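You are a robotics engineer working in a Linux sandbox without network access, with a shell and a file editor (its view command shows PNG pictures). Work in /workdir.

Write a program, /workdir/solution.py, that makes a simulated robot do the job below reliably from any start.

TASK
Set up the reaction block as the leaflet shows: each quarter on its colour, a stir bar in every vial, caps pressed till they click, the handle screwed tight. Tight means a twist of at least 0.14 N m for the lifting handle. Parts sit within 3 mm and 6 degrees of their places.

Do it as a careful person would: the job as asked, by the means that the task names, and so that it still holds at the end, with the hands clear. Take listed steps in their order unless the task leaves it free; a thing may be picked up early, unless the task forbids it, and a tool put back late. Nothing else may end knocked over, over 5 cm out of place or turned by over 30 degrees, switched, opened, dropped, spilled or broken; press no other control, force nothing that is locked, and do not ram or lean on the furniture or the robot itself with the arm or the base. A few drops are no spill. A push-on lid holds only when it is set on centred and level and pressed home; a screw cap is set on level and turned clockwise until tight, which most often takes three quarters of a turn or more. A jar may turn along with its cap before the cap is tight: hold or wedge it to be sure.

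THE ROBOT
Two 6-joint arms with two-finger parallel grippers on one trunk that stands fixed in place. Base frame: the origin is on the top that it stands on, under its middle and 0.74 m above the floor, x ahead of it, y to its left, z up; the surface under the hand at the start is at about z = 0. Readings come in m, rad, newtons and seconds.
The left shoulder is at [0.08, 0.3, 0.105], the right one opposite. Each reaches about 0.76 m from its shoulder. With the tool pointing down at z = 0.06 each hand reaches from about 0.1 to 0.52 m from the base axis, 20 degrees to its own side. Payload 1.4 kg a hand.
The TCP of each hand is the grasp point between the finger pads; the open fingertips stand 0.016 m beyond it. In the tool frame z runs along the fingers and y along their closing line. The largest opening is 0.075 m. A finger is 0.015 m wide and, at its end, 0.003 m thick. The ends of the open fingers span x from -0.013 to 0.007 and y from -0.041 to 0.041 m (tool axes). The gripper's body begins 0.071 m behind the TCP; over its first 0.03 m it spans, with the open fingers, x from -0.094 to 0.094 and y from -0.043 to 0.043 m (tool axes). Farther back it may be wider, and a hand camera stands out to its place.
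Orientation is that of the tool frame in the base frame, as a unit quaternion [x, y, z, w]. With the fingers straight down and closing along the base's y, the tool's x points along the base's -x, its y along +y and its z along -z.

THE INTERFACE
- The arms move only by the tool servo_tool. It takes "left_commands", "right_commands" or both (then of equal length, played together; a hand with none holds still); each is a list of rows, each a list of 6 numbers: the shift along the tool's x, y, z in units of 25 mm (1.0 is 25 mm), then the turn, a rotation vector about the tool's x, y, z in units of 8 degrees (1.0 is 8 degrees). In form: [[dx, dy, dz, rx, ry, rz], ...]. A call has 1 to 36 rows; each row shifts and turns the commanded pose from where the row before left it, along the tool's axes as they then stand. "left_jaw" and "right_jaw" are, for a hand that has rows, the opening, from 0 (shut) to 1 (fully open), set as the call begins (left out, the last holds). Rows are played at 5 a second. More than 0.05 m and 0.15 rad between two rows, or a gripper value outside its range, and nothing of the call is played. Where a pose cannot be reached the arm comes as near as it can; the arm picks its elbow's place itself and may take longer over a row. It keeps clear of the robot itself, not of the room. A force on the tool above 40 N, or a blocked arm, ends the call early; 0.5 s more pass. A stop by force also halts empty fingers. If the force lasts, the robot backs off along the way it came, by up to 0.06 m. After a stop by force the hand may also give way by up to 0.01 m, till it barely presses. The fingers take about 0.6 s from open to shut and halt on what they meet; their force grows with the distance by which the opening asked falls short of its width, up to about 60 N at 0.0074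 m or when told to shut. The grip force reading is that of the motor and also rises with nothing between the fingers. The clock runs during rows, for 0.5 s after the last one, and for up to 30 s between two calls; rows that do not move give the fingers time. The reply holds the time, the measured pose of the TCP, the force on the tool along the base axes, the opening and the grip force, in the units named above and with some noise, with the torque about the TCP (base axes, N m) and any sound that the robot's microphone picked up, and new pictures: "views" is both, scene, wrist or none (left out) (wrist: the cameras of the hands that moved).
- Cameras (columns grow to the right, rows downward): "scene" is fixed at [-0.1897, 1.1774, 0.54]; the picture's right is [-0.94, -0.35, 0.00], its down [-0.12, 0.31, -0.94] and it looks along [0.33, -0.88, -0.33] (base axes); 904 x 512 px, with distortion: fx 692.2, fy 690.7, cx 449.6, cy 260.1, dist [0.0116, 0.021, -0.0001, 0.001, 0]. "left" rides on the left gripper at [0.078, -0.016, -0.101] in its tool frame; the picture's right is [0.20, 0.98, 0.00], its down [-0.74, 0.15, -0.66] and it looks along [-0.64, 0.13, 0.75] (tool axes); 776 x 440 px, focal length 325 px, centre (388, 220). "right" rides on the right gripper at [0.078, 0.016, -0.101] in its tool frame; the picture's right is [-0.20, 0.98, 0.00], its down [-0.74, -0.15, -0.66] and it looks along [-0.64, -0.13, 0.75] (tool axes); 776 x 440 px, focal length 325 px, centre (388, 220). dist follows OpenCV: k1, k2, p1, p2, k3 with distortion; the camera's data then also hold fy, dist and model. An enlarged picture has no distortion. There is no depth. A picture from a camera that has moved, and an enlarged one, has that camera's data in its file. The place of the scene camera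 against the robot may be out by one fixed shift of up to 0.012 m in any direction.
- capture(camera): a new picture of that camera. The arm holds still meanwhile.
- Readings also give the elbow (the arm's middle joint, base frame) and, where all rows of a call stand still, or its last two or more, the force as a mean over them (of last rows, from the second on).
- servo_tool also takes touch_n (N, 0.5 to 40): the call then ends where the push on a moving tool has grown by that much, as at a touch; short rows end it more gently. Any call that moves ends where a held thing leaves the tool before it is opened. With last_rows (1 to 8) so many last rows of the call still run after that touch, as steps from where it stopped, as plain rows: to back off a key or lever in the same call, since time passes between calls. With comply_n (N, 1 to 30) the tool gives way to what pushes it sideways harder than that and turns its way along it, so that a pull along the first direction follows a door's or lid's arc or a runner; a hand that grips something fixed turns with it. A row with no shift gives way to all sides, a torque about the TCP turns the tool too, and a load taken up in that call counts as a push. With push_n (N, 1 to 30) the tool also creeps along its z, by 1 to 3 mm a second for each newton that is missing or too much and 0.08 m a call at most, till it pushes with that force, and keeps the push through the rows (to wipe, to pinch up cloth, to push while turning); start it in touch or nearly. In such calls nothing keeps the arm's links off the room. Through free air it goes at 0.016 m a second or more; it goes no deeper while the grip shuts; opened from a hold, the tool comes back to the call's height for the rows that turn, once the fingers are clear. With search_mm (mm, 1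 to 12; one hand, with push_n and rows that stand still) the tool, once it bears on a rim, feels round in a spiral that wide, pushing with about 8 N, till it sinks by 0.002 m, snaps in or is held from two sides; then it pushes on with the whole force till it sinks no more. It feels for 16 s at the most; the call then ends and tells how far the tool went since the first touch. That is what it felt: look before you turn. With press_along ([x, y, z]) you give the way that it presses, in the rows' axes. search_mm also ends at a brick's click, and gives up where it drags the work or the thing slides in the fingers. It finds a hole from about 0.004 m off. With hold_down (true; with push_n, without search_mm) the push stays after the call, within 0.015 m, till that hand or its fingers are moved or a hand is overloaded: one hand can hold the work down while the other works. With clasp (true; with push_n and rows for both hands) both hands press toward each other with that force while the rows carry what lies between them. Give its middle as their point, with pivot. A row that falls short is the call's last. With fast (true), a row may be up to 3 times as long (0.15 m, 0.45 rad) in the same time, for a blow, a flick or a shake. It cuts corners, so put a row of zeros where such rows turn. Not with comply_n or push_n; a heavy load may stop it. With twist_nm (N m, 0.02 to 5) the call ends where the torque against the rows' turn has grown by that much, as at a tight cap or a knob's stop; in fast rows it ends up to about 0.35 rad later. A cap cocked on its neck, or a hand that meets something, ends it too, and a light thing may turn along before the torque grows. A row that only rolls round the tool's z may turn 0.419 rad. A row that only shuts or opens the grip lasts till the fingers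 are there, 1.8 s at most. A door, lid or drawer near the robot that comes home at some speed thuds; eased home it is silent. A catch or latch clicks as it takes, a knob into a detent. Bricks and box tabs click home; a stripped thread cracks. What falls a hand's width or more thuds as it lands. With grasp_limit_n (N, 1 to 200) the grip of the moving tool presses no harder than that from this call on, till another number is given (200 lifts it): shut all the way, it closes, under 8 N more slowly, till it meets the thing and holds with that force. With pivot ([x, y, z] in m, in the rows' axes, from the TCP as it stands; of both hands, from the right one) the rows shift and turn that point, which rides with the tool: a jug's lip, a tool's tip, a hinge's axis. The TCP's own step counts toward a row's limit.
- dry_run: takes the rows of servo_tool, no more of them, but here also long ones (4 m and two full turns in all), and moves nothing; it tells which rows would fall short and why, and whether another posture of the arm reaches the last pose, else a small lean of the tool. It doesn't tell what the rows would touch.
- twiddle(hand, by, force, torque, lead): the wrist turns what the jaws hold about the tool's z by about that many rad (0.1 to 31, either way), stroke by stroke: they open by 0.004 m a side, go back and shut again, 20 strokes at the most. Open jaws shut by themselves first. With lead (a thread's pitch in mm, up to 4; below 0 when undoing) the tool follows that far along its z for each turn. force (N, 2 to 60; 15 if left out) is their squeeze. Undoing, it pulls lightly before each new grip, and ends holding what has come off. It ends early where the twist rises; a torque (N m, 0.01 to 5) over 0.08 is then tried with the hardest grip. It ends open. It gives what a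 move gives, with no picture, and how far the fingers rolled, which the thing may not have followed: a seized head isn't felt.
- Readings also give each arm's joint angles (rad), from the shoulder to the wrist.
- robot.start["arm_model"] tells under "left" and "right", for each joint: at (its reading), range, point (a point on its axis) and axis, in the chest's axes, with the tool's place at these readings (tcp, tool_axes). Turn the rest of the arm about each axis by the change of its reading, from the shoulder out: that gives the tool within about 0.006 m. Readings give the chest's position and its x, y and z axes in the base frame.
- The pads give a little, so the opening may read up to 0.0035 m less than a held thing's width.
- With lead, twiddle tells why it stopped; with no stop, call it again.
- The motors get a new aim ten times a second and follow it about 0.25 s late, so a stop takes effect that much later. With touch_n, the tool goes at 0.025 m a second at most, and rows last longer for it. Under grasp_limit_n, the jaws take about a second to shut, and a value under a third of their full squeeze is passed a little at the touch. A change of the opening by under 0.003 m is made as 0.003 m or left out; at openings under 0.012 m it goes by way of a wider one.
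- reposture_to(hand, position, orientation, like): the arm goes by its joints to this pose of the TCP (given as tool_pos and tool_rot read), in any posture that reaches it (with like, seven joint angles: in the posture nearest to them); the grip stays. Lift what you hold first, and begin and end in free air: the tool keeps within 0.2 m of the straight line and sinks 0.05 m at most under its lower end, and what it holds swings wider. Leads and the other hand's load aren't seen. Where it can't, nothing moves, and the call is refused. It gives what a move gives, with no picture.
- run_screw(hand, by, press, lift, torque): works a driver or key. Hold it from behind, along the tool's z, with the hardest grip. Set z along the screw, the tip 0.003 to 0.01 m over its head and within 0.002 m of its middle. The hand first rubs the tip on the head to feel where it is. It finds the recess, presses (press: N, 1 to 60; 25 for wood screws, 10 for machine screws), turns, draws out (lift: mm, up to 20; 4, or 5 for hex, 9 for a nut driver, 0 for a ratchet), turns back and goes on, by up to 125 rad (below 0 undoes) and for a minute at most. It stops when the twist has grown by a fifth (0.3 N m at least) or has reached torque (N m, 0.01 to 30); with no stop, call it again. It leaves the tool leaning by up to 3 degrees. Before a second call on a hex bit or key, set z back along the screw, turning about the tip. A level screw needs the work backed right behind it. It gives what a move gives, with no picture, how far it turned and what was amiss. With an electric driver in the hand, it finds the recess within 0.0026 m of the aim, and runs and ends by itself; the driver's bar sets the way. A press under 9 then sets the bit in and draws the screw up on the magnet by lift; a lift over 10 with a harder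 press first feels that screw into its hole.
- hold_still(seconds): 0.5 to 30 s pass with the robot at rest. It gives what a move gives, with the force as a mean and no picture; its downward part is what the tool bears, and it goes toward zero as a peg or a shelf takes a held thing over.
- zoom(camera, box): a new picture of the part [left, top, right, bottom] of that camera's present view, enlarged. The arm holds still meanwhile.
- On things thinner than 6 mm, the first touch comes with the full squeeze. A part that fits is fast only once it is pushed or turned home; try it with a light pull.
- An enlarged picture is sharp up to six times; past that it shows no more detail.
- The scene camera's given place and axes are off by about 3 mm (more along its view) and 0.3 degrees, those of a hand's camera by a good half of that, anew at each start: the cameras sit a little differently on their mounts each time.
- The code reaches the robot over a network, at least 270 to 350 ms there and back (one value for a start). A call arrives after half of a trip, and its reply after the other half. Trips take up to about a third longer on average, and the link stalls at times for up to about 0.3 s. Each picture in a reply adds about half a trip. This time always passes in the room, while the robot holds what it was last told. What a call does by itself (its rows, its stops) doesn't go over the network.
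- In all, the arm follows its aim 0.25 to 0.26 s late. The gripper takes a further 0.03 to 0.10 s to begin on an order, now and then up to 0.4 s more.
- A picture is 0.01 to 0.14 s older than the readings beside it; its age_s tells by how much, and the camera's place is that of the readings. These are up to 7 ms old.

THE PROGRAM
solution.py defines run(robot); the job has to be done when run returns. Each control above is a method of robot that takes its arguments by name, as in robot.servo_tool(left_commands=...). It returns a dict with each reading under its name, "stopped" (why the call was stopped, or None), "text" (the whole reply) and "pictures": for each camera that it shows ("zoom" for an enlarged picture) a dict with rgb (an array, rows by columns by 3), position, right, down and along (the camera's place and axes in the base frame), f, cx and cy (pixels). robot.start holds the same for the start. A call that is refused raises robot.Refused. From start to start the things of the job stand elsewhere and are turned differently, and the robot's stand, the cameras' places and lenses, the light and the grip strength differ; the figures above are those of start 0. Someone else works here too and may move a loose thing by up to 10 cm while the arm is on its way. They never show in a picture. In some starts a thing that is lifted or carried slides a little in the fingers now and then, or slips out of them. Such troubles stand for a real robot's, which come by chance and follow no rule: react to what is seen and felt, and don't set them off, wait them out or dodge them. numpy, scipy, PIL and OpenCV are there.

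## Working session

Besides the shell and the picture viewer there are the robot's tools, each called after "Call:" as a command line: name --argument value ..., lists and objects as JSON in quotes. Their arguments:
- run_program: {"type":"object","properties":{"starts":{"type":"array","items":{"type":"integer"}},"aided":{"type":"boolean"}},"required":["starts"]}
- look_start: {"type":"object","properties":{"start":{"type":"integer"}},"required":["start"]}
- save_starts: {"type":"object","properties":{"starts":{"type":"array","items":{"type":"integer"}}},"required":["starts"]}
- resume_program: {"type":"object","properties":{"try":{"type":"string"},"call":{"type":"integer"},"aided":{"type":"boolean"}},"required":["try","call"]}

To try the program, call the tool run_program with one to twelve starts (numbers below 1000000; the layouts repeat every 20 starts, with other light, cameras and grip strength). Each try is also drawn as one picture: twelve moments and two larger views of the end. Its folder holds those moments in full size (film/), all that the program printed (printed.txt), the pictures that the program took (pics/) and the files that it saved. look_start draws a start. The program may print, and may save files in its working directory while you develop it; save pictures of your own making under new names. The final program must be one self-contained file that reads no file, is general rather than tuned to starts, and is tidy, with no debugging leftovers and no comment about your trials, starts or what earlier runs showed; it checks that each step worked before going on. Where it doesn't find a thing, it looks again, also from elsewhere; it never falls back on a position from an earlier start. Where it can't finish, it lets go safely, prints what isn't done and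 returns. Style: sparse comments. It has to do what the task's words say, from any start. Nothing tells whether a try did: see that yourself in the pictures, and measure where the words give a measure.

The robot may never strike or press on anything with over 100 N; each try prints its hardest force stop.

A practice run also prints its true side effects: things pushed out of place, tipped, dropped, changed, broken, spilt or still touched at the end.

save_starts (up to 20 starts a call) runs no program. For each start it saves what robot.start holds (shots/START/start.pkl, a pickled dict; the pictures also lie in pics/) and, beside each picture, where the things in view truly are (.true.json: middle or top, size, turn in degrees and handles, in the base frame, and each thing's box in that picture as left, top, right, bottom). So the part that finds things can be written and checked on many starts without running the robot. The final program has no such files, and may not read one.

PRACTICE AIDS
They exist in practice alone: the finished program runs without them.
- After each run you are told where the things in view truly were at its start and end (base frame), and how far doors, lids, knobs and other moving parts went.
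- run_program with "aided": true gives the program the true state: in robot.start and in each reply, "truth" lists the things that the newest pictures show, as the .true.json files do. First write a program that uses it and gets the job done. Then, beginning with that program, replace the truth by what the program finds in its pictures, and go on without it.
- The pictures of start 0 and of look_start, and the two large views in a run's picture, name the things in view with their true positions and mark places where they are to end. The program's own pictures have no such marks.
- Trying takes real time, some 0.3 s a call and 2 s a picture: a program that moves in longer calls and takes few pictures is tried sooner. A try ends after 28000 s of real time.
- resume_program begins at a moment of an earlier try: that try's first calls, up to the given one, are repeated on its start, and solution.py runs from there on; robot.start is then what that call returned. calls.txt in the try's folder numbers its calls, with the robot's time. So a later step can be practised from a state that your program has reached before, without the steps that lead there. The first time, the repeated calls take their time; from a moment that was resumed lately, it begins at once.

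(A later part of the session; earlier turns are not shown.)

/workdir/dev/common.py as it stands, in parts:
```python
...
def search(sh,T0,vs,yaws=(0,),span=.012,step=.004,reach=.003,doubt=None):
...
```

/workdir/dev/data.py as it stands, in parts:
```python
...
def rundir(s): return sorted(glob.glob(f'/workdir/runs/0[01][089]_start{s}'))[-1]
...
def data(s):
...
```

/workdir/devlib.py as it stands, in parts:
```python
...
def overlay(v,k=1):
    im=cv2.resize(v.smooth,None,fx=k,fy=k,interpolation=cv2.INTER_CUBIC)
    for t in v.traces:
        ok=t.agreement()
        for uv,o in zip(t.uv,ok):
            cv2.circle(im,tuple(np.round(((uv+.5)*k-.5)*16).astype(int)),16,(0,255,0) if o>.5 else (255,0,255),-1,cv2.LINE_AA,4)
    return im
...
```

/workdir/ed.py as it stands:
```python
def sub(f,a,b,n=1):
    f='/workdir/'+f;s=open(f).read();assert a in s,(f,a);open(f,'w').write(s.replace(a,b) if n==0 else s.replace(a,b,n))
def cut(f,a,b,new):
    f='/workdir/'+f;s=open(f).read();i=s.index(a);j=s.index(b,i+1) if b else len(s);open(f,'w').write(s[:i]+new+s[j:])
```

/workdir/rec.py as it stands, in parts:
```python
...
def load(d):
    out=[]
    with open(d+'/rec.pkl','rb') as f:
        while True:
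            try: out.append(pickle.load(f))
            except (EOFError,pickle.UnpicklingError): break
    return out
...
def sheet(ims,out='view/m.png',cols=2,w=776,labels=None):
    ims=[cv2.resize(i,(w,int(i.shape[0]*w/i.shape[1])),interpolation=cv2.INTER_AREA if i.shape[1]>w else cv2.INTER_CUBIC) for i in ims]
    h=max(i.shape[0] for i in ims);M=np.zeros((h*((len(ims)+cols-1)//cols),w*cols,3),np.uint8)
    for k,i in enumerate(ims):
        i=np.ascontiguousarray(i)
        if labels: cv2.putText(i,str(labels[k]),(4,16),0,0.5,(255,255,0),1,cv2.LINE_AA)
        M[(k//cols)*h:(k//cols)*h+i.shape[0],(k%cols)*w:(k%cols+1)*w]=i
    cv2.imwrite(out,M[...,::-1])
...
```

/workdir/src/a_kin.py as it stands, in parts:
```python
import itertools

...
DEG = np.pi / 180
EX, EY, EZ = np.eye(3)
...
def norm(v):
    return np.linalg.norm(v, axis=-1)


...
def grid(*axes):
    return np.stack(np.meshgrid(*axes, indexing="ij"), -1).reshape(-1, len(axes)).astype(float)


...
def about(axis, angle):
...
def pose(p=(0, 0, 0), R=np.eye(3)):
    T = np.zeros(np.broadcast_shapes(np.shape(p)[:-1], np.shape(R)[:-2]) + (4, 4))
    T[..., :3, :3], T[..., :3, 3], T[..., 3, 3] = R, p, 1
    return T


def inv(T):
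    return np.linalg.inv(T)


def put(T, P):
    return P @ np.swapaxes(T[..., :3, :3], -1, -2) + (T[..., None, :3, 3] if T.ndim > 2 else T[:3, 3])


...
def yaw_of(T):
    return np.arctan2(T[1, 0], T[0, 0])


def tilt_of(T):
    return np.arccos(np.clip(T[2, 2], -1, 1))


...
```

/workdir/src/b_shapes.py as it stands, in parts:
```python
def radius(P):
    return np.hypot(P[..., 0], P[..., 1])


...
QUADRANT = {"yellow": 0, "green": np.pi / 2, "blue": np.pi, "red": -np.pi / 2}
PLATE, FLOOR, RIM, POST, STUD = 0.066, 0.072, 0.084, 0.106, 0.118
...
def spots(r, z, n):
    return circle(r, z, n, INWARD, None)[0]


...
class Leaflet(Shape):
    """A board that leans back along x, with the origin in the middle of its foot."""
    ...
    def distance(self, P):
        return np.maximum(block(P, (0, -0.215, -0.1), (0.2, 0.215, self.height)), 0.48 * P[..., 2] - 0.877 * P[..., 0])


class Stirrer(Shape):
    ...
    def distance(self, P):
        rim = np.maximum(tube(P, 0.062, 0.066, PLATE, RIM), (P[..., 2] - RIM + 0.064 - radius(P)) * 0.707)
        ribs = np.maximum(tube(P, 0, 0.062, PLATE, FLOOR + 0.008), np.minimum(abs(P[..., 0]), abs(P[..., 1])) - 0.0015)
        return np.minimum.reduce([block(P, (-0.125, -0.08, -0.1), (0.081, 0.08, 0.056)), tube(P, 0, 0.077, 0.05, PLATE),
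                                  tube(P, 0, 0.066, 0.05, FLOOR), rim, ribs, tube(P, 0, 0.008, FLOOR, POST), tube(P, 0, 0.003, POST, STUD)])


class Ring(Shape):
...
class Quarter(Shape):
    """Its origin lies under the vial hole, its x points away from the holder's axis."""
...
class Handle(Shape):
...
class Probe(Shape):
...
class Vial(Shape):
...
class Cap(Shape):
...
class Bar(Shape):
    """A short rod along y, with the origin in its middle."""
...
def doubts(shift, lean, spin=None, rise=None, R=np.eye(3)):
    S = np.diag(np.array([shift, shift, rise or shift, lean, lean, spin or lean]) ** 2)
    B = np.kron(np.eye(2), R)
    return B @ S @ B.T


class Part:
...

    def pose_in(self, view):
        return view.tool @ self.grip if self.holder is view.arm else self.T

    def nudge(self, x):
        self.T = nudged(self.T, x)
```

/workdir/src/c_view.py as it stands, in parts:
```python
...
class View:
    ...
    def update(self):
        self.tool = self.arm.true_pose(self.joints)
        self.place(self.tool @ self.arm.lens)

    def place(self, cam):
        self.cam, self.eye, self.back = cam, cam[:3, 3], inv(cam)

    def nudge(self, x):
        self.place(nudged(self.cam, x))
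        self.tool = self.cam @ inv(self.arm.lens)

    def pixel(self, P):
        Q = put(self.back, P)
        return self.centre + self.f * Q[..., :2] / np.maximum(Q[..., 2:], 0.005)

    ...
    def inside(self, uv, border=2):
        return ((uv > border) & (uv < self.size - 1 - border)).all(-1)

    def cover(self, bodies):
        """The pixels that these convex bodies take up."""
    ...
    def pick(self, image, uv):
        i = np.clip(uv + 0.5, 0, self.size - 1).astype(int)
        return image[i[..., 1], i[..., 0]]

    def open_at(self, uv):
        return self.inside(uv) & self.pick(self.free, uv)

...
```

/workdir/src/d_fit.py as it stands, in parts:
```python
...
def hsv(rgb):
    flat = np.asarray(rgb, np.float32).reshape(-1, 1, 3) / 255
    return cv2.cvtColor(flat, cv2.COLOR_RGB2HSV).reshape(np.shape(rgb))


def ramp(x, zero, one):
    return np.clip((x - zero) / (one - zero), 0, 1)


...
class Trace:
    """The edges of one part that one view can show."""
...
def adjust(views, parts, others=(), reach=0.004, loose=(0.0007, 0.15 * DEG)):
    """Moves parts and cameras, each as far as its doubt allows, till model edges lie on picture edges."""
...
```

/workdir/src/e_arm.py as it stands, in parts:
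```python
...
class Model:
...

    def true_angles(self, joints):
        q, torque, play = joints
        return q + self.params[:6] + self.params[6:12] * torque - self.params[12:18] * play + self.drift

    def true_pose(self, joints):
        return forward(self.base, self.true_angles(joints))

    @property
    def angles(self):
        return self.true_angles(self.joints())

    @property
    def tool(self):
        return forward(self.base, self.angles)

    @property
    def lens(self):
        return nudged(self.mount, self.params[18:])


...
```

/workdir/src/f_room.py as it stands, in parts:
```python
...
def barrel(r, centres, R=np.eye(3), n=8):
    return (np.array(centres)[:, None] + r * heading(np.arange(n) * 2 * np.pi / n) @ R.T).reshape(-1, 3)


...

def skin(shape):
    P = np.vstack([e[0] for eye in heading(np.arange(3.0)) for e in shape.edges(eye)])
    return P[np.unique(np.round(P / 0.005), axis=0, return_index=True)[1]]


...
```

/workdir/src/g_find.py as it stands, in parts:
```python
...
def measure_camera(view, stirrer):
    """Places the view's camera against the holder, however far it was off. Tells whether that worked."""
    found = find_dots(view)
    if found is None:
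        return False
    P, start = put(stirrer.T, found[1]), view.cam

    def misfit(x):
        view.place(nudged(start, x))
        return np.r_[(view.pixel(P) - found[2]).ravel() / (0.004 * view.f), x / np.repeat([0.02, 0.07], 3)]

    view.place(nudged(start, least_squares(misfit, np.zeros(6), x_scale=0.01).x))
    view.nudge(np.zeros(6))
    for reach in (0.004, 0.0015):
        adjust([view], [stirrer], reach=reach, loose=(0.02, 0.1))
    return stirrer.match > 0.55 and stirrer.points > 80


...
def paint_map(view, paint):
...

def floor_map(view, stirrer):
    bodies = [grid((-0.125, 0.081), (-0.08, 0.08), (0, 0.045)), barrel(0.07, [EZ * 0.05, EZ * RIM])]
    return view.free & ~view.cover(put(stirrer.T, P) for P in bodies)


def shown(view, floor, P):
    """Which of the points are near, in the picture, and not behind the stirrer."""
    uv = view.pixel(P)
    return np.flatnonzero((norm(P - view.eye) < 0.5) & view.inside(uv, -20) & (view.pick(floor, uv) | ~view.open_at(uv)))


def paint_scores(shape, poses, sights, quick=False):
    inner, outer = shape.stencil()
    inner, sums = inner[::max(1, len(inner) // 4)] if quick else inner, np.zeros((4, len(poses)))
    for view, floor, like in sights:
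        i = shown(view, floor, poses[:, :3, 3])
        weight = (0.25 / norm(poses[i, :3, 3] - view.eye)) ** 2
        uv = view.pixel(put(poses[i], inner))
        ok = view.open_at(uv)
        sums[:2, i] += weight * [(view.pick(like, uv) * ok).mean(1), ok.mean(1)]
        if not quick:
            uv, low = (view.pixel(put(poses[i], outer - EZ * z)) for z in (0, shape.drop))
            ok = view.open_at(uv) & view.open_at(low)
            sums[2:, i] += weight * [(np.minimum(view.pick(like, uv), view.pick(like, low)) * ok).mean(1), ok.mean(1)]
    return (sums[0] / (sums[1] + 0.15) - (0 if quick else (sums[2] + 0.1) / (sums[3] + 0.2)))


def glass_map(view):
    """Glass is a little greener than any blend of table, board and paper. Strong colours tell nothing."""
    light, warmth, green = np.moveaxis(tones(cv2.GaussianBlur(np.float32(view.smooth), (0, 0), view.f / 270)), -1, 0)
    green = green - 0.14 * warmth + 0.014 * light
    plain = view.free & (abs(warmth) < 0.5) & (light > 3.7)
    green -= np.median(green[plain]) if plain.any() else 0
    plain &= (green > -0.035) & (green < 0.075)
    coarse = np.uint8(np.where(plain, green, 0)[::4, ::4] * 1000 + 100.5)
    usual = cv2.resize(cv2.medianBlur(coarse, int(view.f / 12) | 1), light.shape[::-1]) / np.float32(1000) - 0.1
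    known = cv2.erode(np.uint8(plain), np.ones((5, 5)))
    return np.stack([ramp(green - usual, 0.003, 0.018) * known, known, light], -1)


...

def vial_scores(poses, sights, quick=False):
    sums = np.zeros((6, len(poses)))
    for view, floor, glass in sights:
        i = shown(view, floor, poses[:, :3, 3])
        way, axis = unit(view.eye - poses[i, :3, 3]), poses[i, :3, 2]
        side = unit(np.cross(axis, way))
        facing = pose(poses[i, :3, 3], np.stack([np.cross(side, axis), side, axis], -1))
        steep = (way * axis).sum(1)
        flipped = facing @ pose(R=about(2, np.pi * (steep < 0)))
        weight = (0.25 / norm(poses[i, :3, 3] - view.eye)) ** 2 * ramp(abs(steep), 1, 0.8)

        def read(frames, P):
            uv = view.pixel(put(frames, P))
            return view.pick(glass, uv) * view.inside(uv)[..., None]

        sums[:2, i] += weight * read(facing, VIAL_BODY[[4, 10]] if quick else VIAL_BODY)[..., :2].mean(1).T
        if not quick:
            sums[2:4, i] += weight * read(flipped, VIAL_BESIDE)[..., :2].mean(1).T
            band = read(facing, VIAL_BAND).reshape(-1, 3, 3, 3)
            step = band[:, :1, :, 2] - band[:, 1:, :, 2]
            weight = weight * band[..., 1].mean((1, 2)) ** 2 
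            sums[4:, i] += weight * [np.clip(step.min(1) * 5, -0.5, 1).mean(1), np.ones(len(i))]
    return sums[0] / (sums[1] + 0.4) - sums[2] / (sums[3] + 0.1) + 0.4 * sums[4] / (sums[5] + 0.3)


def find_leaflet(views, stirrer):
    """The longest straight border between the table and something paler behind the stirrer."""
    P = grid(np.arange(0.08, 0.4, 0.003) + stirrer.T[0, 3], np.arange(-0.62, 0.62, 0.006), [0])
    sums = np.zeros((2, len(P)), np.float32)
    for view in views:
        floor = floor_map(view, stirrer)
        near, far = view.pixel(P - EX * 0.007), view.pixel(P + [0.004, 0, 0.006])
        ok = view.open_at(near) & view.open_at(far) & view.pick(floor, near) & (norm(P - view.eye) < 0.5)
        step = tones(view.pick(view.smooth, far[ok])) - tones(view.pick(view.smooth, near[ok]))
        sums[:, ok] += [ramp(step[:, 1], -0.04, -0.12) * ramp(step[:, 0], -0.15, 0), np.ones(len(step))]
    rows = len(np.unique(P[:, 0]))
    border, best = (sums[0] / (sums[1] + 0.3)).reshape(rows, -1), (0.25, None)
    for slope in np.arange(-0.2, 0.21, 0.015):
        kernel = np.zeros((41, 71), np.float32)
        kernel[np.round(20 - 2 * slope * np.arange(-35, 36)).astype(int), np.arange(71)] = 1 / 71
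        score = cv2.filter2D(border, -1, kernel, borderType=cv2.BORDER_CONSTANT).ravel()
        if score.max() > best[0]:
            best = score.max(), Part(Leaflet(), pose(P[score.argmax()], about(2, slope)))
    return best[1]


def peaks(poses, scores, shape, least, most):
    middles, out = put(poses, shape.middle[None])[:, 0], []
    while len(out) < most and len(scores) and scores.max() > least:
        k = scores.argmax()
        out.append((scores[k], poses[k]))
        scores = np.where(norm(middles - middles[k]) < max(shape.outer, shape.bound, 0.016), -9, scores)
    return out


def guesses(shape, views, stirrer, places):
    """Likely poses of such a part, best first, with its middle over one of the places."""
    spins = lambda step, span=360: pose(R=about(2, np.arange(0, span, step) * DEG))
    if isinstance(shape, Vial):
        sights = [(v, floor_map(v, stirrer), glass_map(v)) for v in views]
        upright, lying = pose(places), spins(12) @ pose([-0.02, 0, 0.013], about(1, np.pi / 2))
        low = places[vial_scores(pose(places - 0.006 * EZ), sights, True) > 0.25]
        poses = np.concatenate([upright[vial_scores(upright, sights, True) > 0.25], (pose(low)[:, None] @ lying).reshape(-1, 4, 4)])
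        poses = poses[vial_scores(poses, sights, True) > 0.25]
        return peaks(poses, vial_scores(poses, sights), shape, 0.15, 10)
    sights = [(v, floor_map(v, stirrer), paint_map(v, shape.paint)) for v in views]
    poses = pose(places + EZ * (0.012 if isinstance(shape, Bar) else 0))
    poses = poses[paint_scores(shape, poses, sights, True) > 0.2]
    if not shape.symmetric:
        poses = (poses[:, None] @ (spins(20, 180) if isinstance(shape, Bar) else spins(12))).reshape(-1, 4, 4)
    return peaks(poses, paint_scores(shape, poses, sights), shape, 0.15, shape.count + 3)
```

```bash
cd /workdir && python3 - <<'E'
from ed import *
cut('src/g_find.py','def floor_map','def shown','''def hulls(part):
    if isinstance(part.shape, Stirrer):
        bodies = [grid((-0.125, 0.081), (-0.08, 0.08), (0, 0.045)), barrel(0.07, [EZ * 0.05, EZ * RIM])]
    elif isinstance(part.shape, Ring):
        P = np.stack([spots(r, z, 16) for r in (Ring.inner, Ring.outer + 0.001) for z in (0, Ring.height)], 1)
        bodies = np.concatenate([P, np.roll(P, 1, 0)], 1)
    else:
        bodies = [skin(part.shape)]
    return [put(part.T, P) for P in bodies]


def floor_map(view, parts):
    """The pixels that neither the hand nor one of these parts takes up."""
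    return view.free & ~view.cover(P for part in parts for P in hulls(part))


''')
sub('src/g_find.py','''"""Which of the points are near, in the picture, and not behind the stirrer."""
    uv = view.pixel(P)
    return np.flatnonzero((norm(P - view.eye) < 0.5) & view.inside(uv, -20) & (view.pick(floor, uv) | ~view.open_at(uv)))''','''uv = view.pixel(P)
    return np.flatnonzero((norm(P - view.eye) < 0.5) & view.inside(uv, -0.06 * view.f))''')
sub('src/g_find.py','shown(view, floor, P)','shown(view, P)')
sub('src/g_find.py','shown(view, floor, poses[:, :3, 3])','shown(view, put(poses, shape.middle[None])[:, 0])',0)
sub('src/g_find.py','def vial_scores(poses,','def vial_scores(shape, poses,')
sub('src/g_find.py','ok = view.open_at(uv)\n','ok = view.inside(uv) & view.pick(floor, uv)\n')
sub('src/g_find.py','ok = view.open_at(uv) & view.open_at(low)','ok = view.inside(uv) & view.inside(low) & view.pick(floor, uv) & view.pick(floor, low)')
sub('src/g_find.py','for view, floor, glass in sights','for view, glass in sights')
sub('src/g_find.py','def glass_map(view):','def glass_map(view, floor):')
sub('src/g_find.py','plain = view.free &','plain = floor &')
sub('src/g_find.py','floor = floor_map(view, stirrer)','floor = floor_map(view, [stirrer])')
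cut('src/g_find.py','def guesses',None,'''def guesses(shape, views, known, places):
    """Likely poses of such a part, with its middle over one of the places."""
    spins = lambda step, span=360: pose(R=about(2, np.arange(0, span, step) * DEG))
    turned = lambda poses, turns: (poses[:, None] @ turns).reshape(-1, 4, 4)
    if isinstance(shape, Vial):
        sights = [(v, glass_map(v, floor_map(v, known))) for v in views]
        low = places[vial_scores(shape, pose(places - 0.006 * EZ - 0.01 * EX), sights, True) > 0.2]
        sets = pose(places), turned(pose(low), spins(12) @ pose([-0.02, 0, 0.011], about(1, np.pi / 2)))
        sets = [poses[vial_scores(shape, poses, sights, True) > 0.15] for poses in sets]
        return [peak for poses in sets for peak in peaks(poses, vial_scores(shape, poses, sights), shape, 0.22, 7)]
    sights = [(v, floor_map(v, known), paint_map(v, shape.paint)) for v in views]
    poses = pose(places + EZ * (0.012 if isinstance(shape, Bar) else 0))
    poses = poses[paint_scores(shape, poses, sights, True) > 0.2]
    if not shape.symmetric:
        poses = turned(poses, spins(20, 180) if isinstance(shape, Bar) else spins(6))
    return peaks(poses, paint_scores(shape, poses, sights), shape, 0.2, 2 * shape.count + 1)


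def refine(part, views, known, reach=0.004):
    """Fits the part to the nearest views that show it, and leaves these as they were."""
    middle = put(part.T, part.shape.middle)
    views = sorted((v for v in views if v.open_at(v.pixel(middle))), key=lambda v: norm(v.eye - middle) / v.f)[:4]
    cameras = [v.cam for v in views]
    adjust(views, [part], [p for p in known if norm(p.T[:3, 3] - middle) < 0.25], reach, (0.001, 0.2 * DEG))
    for view, cam in zip(views, cameras):
        view.place(cam)


def overlap(a, b):
    return a.shape.distance(put(inv(a.T) @ b.T, skin(b.shape))).min() < -0.003 or norm(a.middle - b.middle) < 0.012


def detect(shape, views, known, places):
    """Parts of that shape that the views show, the surest first."""
    found, kept = [], []
    for score, T in guesses(shape, views, known, places):
        part = Part(shape, T, doubts(0.003, shape.lean, shape.spin, 0.004))
        if T[2, 2] < 0.5:
            part.doubt = doubts(0.004, 3 * DEG, 8 * DEG, 0.003)
        refine(part, views, known)
        part.score, part.raw = score + part.match, score
        found.append(part)
    for part in sorted(found, key=lambda p: -p.score):
        if not any(overlap(other, part) for other in kept + known):
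            kept.append(part)
    return kept


''')
sub('src/b_shapes.py','''    def pose_in(self, view):''','''    @property
    def middle(self):
        return put(self.T, self.shape.middle)

    def pose_in(self, view):''')
sub('src/c_view.py','''        self.cam, self.eye, self.back = cam, cam[:3, 3], inv(cam)
''','''        self.cam, self.eye, self.back, self.tool = cam, cam[:3, 3], inv(cam), cam @ inv(self.arm.lens)
''')
sub('src/c_view.py','''        self.tool = self.arm.true_pose(self.joints)
        self.place(self.tool @ self.arm.lens)''','''        self.place(self.arm.true_pose(self.joints) @ self.arm.lens)''')
sub('src/c_view.py','''        self.tool = self.cam @ inv(self.arm.lens)
''','')
sub('src/f_room.py','def skin(shape)','@functools.lru_cache(None)\ndef skin(shape)')
sub('src/a_kin.py','import itertools','import functools\nimport itertools')
sub('src/g_find.py','    view.nudge(np.zeros(6))\n','')
E
cat > dev/find1.py <<'E'
from data import *
import time
KINDS=[('ring',Ring()),*[(c+' q',Quarter(c)) for c in QUADRANT],('handle',Handle()),('cap',Cap()),('probe',Probe()),('glass',Vial()),('bar',Bar())]
for s in (map(int,sys.argv[1:]) if sys.argv[1:] else range(20)):
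    c,truth,G=data(s)
    t0=time.time();lf=find_leaflet(c.views,c.stirrer)
    out='%2d '%s;known=[c.stirrer]
    c.parts.append(lf);keep=[]
    places=grid(np.arange(.1,.64,.004),np.arange(-.58,.66,.004),[.003]);places=places[c.distance(places[:,None]+EZ*.01,floor=-1)>.005]
    for nm,sh in KINDS:
        g=detect(sh,c.views,known,places);T=[t for t in truth if nm in t['name'] and 'board' not in t['name']]
        out+='|%s '%nm[:3];hit=set()
        for p in g[:sh.count+1]:
            d=[radius(p.middle-t['p']) for t in T]+[9];k=int(np.argmin(d))
            ok=d[k]<.022 and k not in hit and (T[k]['tilt']>45)==(p.T[2,2]<.5)
            if ok: hit.add(k)
            out+=('%.0f/%.0f ' if ok else '(%.0f/%.0f) ')%(100*p.raw,100*p.match)
        if len(hit)<len(T): out+='MISS '
        if len(T)<sh.count: out+='?%d '%(sh.count-len(T))
        known+=g[:sh.count];keep+=[(nm,p.T) for p in g[:sh.count]]
    pickle.dump((lf.T,keep),open(rundir(s)+'/found.pkl','wb'))
    print(out,'t%.0f'%(time.time()-t0),flush=True)
E
(python3 dev/find1.py 0 1 2 3 4 5 6 7 8 9 > /tmp/a.txt 2>&1 & python3 dev/find1.py 10 11 12 13 14 15 16 17 18 19 > /tmp/b.txt 2>&1; wait); cat /tmp/a.txt /tmp/b.txt
```

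```text
 0 |rin 73/98 (30/7) |yel 85/57 (33/7) |gre 79/71 (23/11) |blu 88/86 (28/9) |red 81/30 (32/7) |han 83/76 (49/24) |cap 89/93 85/93 83/91 78/91 |pro 72/84 (27/16) |gla 88/71 86/59 59/67 47/59 (43/23) |bar 84/82 76/85 73/81 74/80 (64/71)  t11
 1 |rin 72/98 (28/12) |yel 88/97 (35/18) |gre 87/64 |blu 88/50 (25/7) |red 87/84 (38/16) |han 69/79 (50/17) |cap 91/93 90/94 90/94 88/91 (20/8) |pro 86/77 (33/23) |gla 108/60 100/58 79/69 92/49 (37/22) |bar 87/88 89/85 82/88 81/82 (83/71)  t12
 2 |rin 61/98 |yel 85/52 (36/19) |gre 89/73 (24/14) |blu 90/87 (27/6) |red 89/92 (40/14) |han (87/81) (49/13) ?1 |cap (89/95) 88/95 (85/92) 81/94 ?2 |pro 83/81 (46/26) |gla 105/72 100/55 88/54 82/56 (38/18) |bar 87/83 80/89 80/88 81/85 (81/63)  t12
 3 |rin 76/99 |yel 88/83 (30/10) |gre 89/70 |blu 90/80 (28/11) |red 90/89 (36/18) |han (75/67) (54/15) ?1 |cap 89/92 83/89 (82/89) (87/63) ?2 |pro 44/26 (25/19) |gla 93/72 102/62 89/53 54/65 (38/17) |bar 87/84 83/78 77/83 69/84 (70/75)  t11
 4 |rin 78/99 |yel 88/94 (32/10) |gre 90/57 |blu 91/88 (29/10) |red 84/90 (31/15) |han 84/73 (49/14) |cap 90/97 90/95 88/95 88/94 (22/17) |pro 70/69 (24/19) |gla 101/77 93/59 87/60 55/63 (31/17) |bar 89/91 84/91 88/85 86/86 (83/69)  t11
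 5 |rin 67/99 (35/16) |yel 86/47 (25/12) |gre 89/71 (24/8) |blu 88/84 (31/10) |red 83/45 (34/17) |han (84/79) (49/19) ?1 |cap 87/94 (86/95) 86/94 (87/83) ?2 |pro 81/79 (35/13) |gla 103/70 69/74 70/69 69/66 (39/17) |bar 86/88 84/78 77/81 75/79 (75/60)  t11
 6 |rin 54/98 (29/21) |yel 88/87 (26/12) |gre 89/75 |blu 87/86 (27/20) |red 86/85 (36/20) |han (73/75) (56/22) ?1 |cap 90/96 88/97 89/94 85/82 (36/45) |pro 77/81 (27/34) |gla 93/79 76/61 56/73 40/66 (35/20) |bar 86/92 87/89 85/83 80/78 (79/59)  t11
 7 |rin 63/99 (29/17) |yel 85/89 (35/17) |gre 88/77 (21/5) |blu 88/81 (24/9) |red 85/86 (23/8) |han 82/85 (49/22) |cap 90/96 89/95 90/94 82/84 (23/6) |pro 89/79 (34/25) |gla 93/59 84/67 81/69 84/57 (37/25) |bar 86/91 86/89 88/86 86/86 (81/58)  t12
 8 |rin 68/97 |yel 85/94 (28/14) |gre 88/73 |blu 88/88 (28/10) |red 84/20 (27/7) |han (80/63) (41/11) ?1 |cap 91/96 90/92 81/86 75/85 |pro 82/80 (39/21) |gla 80/70 88/53 82/49 49/66 (34/27) |bar 78/87 75/84 66/83 66/77 (66/66)  t11
 9 |rin 70/99 (29/13) |yel 87/91 (33/19) |gre 90/72 |blu 88/87 (27/8) |red 88/44 (24/8) |han (84/85) (44/20) ?1 |cap 91/95 88/91 87/91 86/91 (20/9) |pro 85/74 (44/30) |gla 94/63 84/50 84/47 81/47 (45/16) |bar 85/89 88/86 85/81 79/81 (88/61)  t12
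10 |rin 63/99 (27/10) |yel 87/93 (33/11) |gre 88/75 (20/8) |blu 88/87 (32/10) |red 85/78 (45/21) |han 82/81 (51/8) |cap 88/97 82/96 83/92 77/92 |pro 86/78 (44/26) |gla 98/56 88/63 92/53 78/61 (35/16) |bar 76/89 68/84 64/86 60/85 (71/63)  t12
11 |rin 73/99 |yel 88/87 (27/17) |gre 89/67 (24/7) |blu 89/93 (30/11) |red 85/46 (43/15) |han (84/84) (45/19) ?1 |cap (92/95) 87/92 86/92 81/89 (32/9) ?1 |pro 74/72 (28/17) |gla 107/69 110/62 95/76 76/72 (37/16) |bar 88/88 85/90 86/86 77/84 (76/64)  t12
12 |rin 62/98 |yel 88/91 (30/17) |gre 89/76 (30/11) |blu 88/90 (25/12) |red 79/46 (28/19) |han 64/79 (46/26) |cap 90/95 90/94 88/89 82/84 (34/25) |pro 74/81 (25/20) |gla 103/60 102/59 83/59 73/59 (37/23) |bar 89/90 89/89 87/84 84/85 (78/66)  t12
13 |rin 59/99 (29/22) |yel 84/51 (43/16) |gre 88/75 (22/15) |blu 86/94 (26/10) |red 89/87 (38/10) |han 79/82 (52/14) |cap 89/94 90/92 82/94 71/58 (20/7) |pro 83/78 (42/24) |gla 103/78 86/75 101/57 88/60 (35/21) |bar 86/93 86/86 84/84 78/88 (77/68)  t11
14 |rin 72/98 (32/16) |yel 88/92 (31/11) |gre 88/73 |blu 89/91 (30/9) |red 84/92 (36/17) |han (79/70) (49/20) ?1 |cap (90/96) 88/96 (83/75) 87/61 ?2 |pro 76/33 (33/23) |gla 100/72 86/69 93/62 84/56 (38/17) |bar 90/87 83/90 87/84 79/85 (76/70)  t11
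15 |rin 85/99 (33/13) |yel 86/96 (28/12) |gre 75/70 |blu 85/84 (28/12) |red 85/88 (28/9) |han (85/80) (44/17) ?1 |cap (90/94) 88/92 88/83 (88/79) ?2 |pro 52/79 (33/28) |gla 96/62 98/56 85/57 94/47 (37/26) |bar 77/75 70/79 71/75 66/81 (65/66)  t12
16 |rin 51/98 |yel 85/37 (27/14) |gre 88/68 (22/11) |blu 88/88 (26/8) |red 87/84 (42/16) |han (82/75) (45/25) ?1 |cap 91/95 84/95 (84/90) 78/91 ?1 |pro 89/80 (40/19) |gla 104/69 106/56 101/59 99/56 (36/24) |bar 88/90 83/85 82/83 74/88 (80/62)  t12
17 |rin 71/99 (31/20) |yel 89/90 (37/16) |gre 88/77 (25/10) |blu 88/90 (28/14) |red 90/96 (48/17) |han 82/85 (47/24) |cap 91/93 88/92 85/90 89/68 |pro 87/80 (25/19) |gla 102/67 76/81 90/63 92/59 (35/31) |bar 89/93 88/84 84/88 72/86 (75/54)  t11
18 |rin 55/97 (29/10) |yel 86/94 (34/17) |gre 89/60 |blu 88/90 (23/14) |red 91/93 (46/17) |han (84/72) (48/17) ?1 |cap 89/90 84/93 89/80 74/59 |pro 89/77 (35/23) |gla 91/51 82/58 72/69 86/51 (28/17) |bar 82/84 84/83 80/83 76/86 (71/64)  t11
19 |rin 79/99 (30/18) |yel 87/87 (28/12) |gre 81/49 |blu 87/92 (32/8) |red 85/84 (33/12) |han (70/77) (46/20) ?1 |cap 88/93 87/92 (88/69) 86/48 ?1 |pro 81/82 (24/20) |gla 89/65 87/60 54/75 40/58 (42/18) |bar 84/90 78/87 85/80 82/80 (67/64)  t12
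```

```bash
cd /workdir && cat > dev/show1.py <<'E'
from data import *
KINDS=dict([('ring',Ring()),*[(c+' q',Quarter(c)) for c in QUADRANT],('handle',Handle()),('cap',Cap()),('probe',Probe()),('glass',Vial()),('bar',Bar())])
ims=[];lab=[]
for a in sys.argv[1:]:
    s,nm,k=a.split(',');s=int(s);c,truth,G=data(s);lf,keep=pickle.load(open(rundir(s)+'/found.pkl','rb'))
    nm=[n for n in KINDS if n.startswith(nm)][0];names=list(KINDS);known=[c.stirrer]+[Part(KINDS[n],T) for n,T in keep if names.index(n)<names.index(nm)]
    c.parts.append(Part(Leaflet(),lf));places=grid(np.arange(.1,.64,.004),np.arange(-.58,.66,.004),[.003]);places=places[c.distance(places[:,None]+EZ*.01,floor=-1)>.005]
    p=detect(KINDS[nm],c.views,known,places)[int(k)];print(a,p.middle.round(3).tolist(),np.degrees([yaw_of(p.T),tilt_of(p.T)]),[(t['p'].round(3).tolist(),t['yaw'],t['tilt']) for t in truth if nm in t['name'] and nm!='bar'])
    vs=sorted([v for v in c.views if v.open_at(v.pixel(p.middle))],key=lambda v:norm(v.eye-p.middle))[:3]
    for v in vs:
        t=Trace(v,p,known);t.search(.0005);v.traces=[t];im=overlay(v,3);u=v.pixel(p.middle)*3+1;k=v.f/put(v.back,p.middle)[2]*.06*3
        ims.append(cv2.warpAffine(im,np.array([[130/k,0,130-u[0]*130/k],[0,130/k,130-u[1]*130/k]]),(260,260),flags=cv2.INTER_CUBIC));lab.append('%d.%d'%(s,v.n))
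sheet(ims,cols=6,w=260,labels=lab)
E
python3 dev/show1.py 1,bar,4 9,bar,4 0,red,0 8,red,0 16,yel,0 3,pro,0 14,pro,0 1,gre,0
```

```text
1,bar,4 [0.254, 0.625, 0.014] [82.59  1.27] []
9,bar,4 [0.229, -0.437, 0.017] [88.45  0.42] []
0,red,0 [0.366, 0.209, 0.019] [-168.05    1.46] [([0.376, 0.206, 0.021], -11.0, 0)]
8,red,0 [0.433, 0.279, 0.017] [-92.65   0.9 ] [([0.437, 0.291, 0.023], 85.0, 0)]
16,yel,0 [0.253, 0.486, 0.023] [-31.92  13.43] [([0.246, 0.485, 0.023], 138.0, 15)]
3,pro,0 [0.296, 0.213, 0.052] [-0.11  4.57] [([0.31, 0.211, 0.055], -90.0, 2)]
14,pro,0 [0.347, 0.16, 0.05] [0.02 2.06] [([0.356, 0.154, 0.055], -90.0, 2)]
1,gre,0 [0.236, 0.254, 0.02] [-126.65    7.18] [([0.232, 0.248, 0.019], -170.0, 7)]
```

View /workdir/view/m.png

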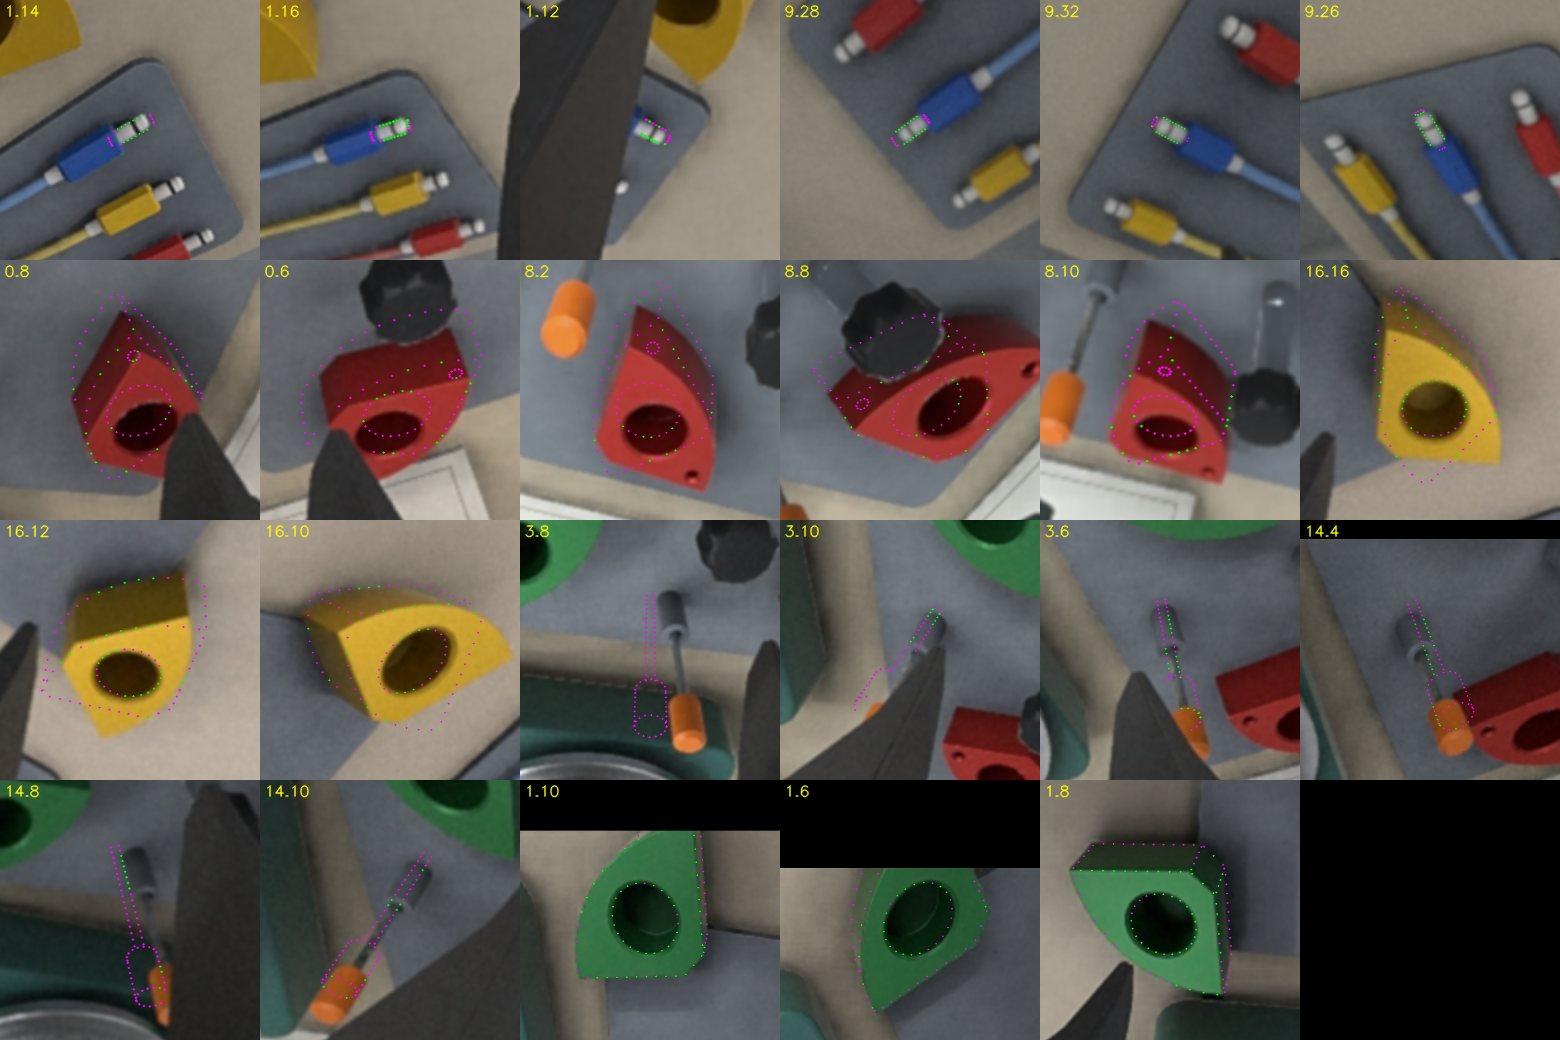

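```bash
cd /workdir && python3 - <<'E'
from ed import *
sub('src/g_find.py','for view, floor, like in sights:','for view, floor, like, against in sights:')
sub('src/g_find.py','np.minimum(view.pick(like, uv), view.pick(like, low))','np.minimum(view.pick(against, uv), view.pick(against, low))')
sub('src/g_find.py','''    sights = [(v, floor_map(v, known), paint_map(v, shape.paint)) for v in views]
''','''    sights = [sight(v, known, shape.paint) for v in views]
''')
sub('src/g_find.py','def shown(','''def sight(view, known, paint):
    """Where a paint may be looked for, where it is seen, and what speaks against a part's border."""
    floor, like = floor_map(view, known), paint_map(view, paint)
    if paint == "orange":
        floor |= (like > 0.5) & floor_map(view, [p for p in known if p.shape.paint == paint])
    return view, floor, like, like + 3 * ramp(hsv(view.smooth)[..., 1], 0.45, 0.6) if paint == "label" else like


def shown(''')
cut('src/g_find.py','def peaks','def guesses','''def peaks(poses, scores, shape, least, most):
    ends = put(poses, shape.middle + np.outer((-1, 1), EX) * (0.02 if isinstance(shape, Quarter) else 0))
    out = []
    while len(out) < most and len(scores) and scores.max() > least:
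        k = scores.argmax()
        out.append((scores[k], poses[k]))
        scores = np.where(norm(ends - ends[k]).max(1) < np.clip(shape.bound, 0.016, 0.022 if shape.opaque else 0.03), -9, scores)
    return out


''')
sub('src/g_find.py','2 * shape.count + 1)','2 * shape.count + (3 if isinstance(shape, Quarter) else 1))')
E
(python3 dev/find1.py 0 1 2 3 4 5 6 7 8 9 > /tmp/a.txt 2>&1 & python3 dev/find1.py 10 11 12 13 14 15 16 17 18 19 > /tmp/b.txt 2>&1; wait); cat /tmp/a.txt /tmp/b.txt | sed 's/|rin[^|]*//; s/|han[^|]*//; s/|cap[^|]*//; s/|gla[^|]*//'
```

```text
 0 |yel 81/93 |gre 79/71 |blu 88/86 (65/29) |red 81/86 (65/30) |pro 76/79 (57/18) |bar 84/82 76/85 73/81 74/80 (64/71)  t12
 1 |yel 88/97 (70/31) |gre 87/64 |blu 87/84 (61/34) |red 87/84 (70/30) |pro 88/77 (43/18) |bar 87/88 89/85 82/88 81/82 (57/54)  t13
 2 |yel 85/97 |gre 89/73 |blu 90/87 |red 89/92 |pro 87/81 (46/26) |bar 87/83 80/89 80/88 81/85 (57/57)  t13
 3 |yel 88/83 |gre 89/70 |blu 90/80 (66/26) |red 90/89 |pro 59/79 (49/23) |bar 87/84 83/78 77/83 69/84 (56/43)  t12
 4 |yel 88/94 (66/26) |gre 90/57 |blu 91/88 (65/30) |red 84/90 (63/30) |pro 81/69 (36/16) |bar 89/91 84/91 88/85 86/86 (55/51)  t13
 5 |yel 82/93 |gre 89/71 (70/31) |blu 88/84 |red 82/83 (64/23) |pro 82/79 (71/22) |bar 86/88 84/78 77/81 75/79 (53/59)  t13
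 6 |yel 88/87 |gre 89/75 (73/29) |blu 87/86 (72/37) |red 86/85 (62/33) |pro 82/81 (62/26) |bar 86/92 87/89 85/83 80/78 (57/63)  t12
 7 |yel 85/89 (65/31) |gre 88/77 (66/29) |blu 88/81 |red 85/86 |pro 89/79 (61/24) |bar 86/91 86/89 88/86 86/86 (56/43)  t13
 8 |yel 85/94 |gre 88/73 |blu 88/88 |red 84/83 |pro 83/80 (44/24) |bar 78/87 75/84 66/83 66/77 (63/35)  t12
 9 |yel 87/91 |gre 90/72 |blu 88/87 (61/23) |red 88/92 (79/26) |pro 85/74 (71/21) |bar 85/89 88/86 85/81 79/81 (57/60)  t14
10 |yel 87/93 |gre 88/75 |blu 88/87 |red 85/78 |pro 87/78 (44/26) |bar 76/89 68/84 64/86 60/85 (48/57)  t13
11 |yel 88/87 (70/32) |gre 89/67 |blu 89/93 |red 72/89 (68/25) |pro 80/80 (28/17) |bar 88/88 85/90 86/86 77/84 (64/41)  t14
12 |yel 88/91 |gre 89/76 |blu 88/90 (72/33) |red 76/79 |pro 81/81 (49/19) |bar 89/90 89/89 87/84 84/85 (60/64)  t13
13 |yel 82/96 |gre 88/75 (66/28) |blu 86/94 |red 89/87 |pro 83/78 (41/26) |bar 86/93 86/86 84/84 78/88 (56/52)  t12
14 |yel 88/92 |gre 88/73 |blu 89/91 (65/25) |red 84/92 |pro 77/79 (79/24) |bar 90/87 83/90 87/84 79/85 (59/68)  t13
15 |yel 86/96 |gre 75/70 |blu 85/84 |red 85/88 (66/28) |pro 69/80 (53/21) |bar 77/75 70/79 71/75 66/81 (60/64)  t13
16 |yel 83/91 |gre 88/68 |blu 88/88 (63/30) |red 87/84 |pro 89/80 (57/26) |bar 88/90 83/85 82/83 74/88 (64/43)  t13
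17 |yel 89/90 |gre 88/77 (69/29) |blu 88/90 (71/36) |red 90/96 (76/28) |pro 85/80 (68/16) |bar 89/93 88/84 84/88 72/86 (67/45)  t13
18 |yel 86/94 (75/26) |gre 89/60 |blu 88/90 (61/28) |red 91/93 (86/29) |pro 89/77 (35/23) |bar 82/84 84/83 80/83 76/86 (53/41)  t12
19 |yel 87/87 (59/24) |gre 81/49 |blu 87/92 |red 85/84 |pro 81/82 (42/33) |bar 84/90 78/87 85/80 82/80 (62/38)  t13
```

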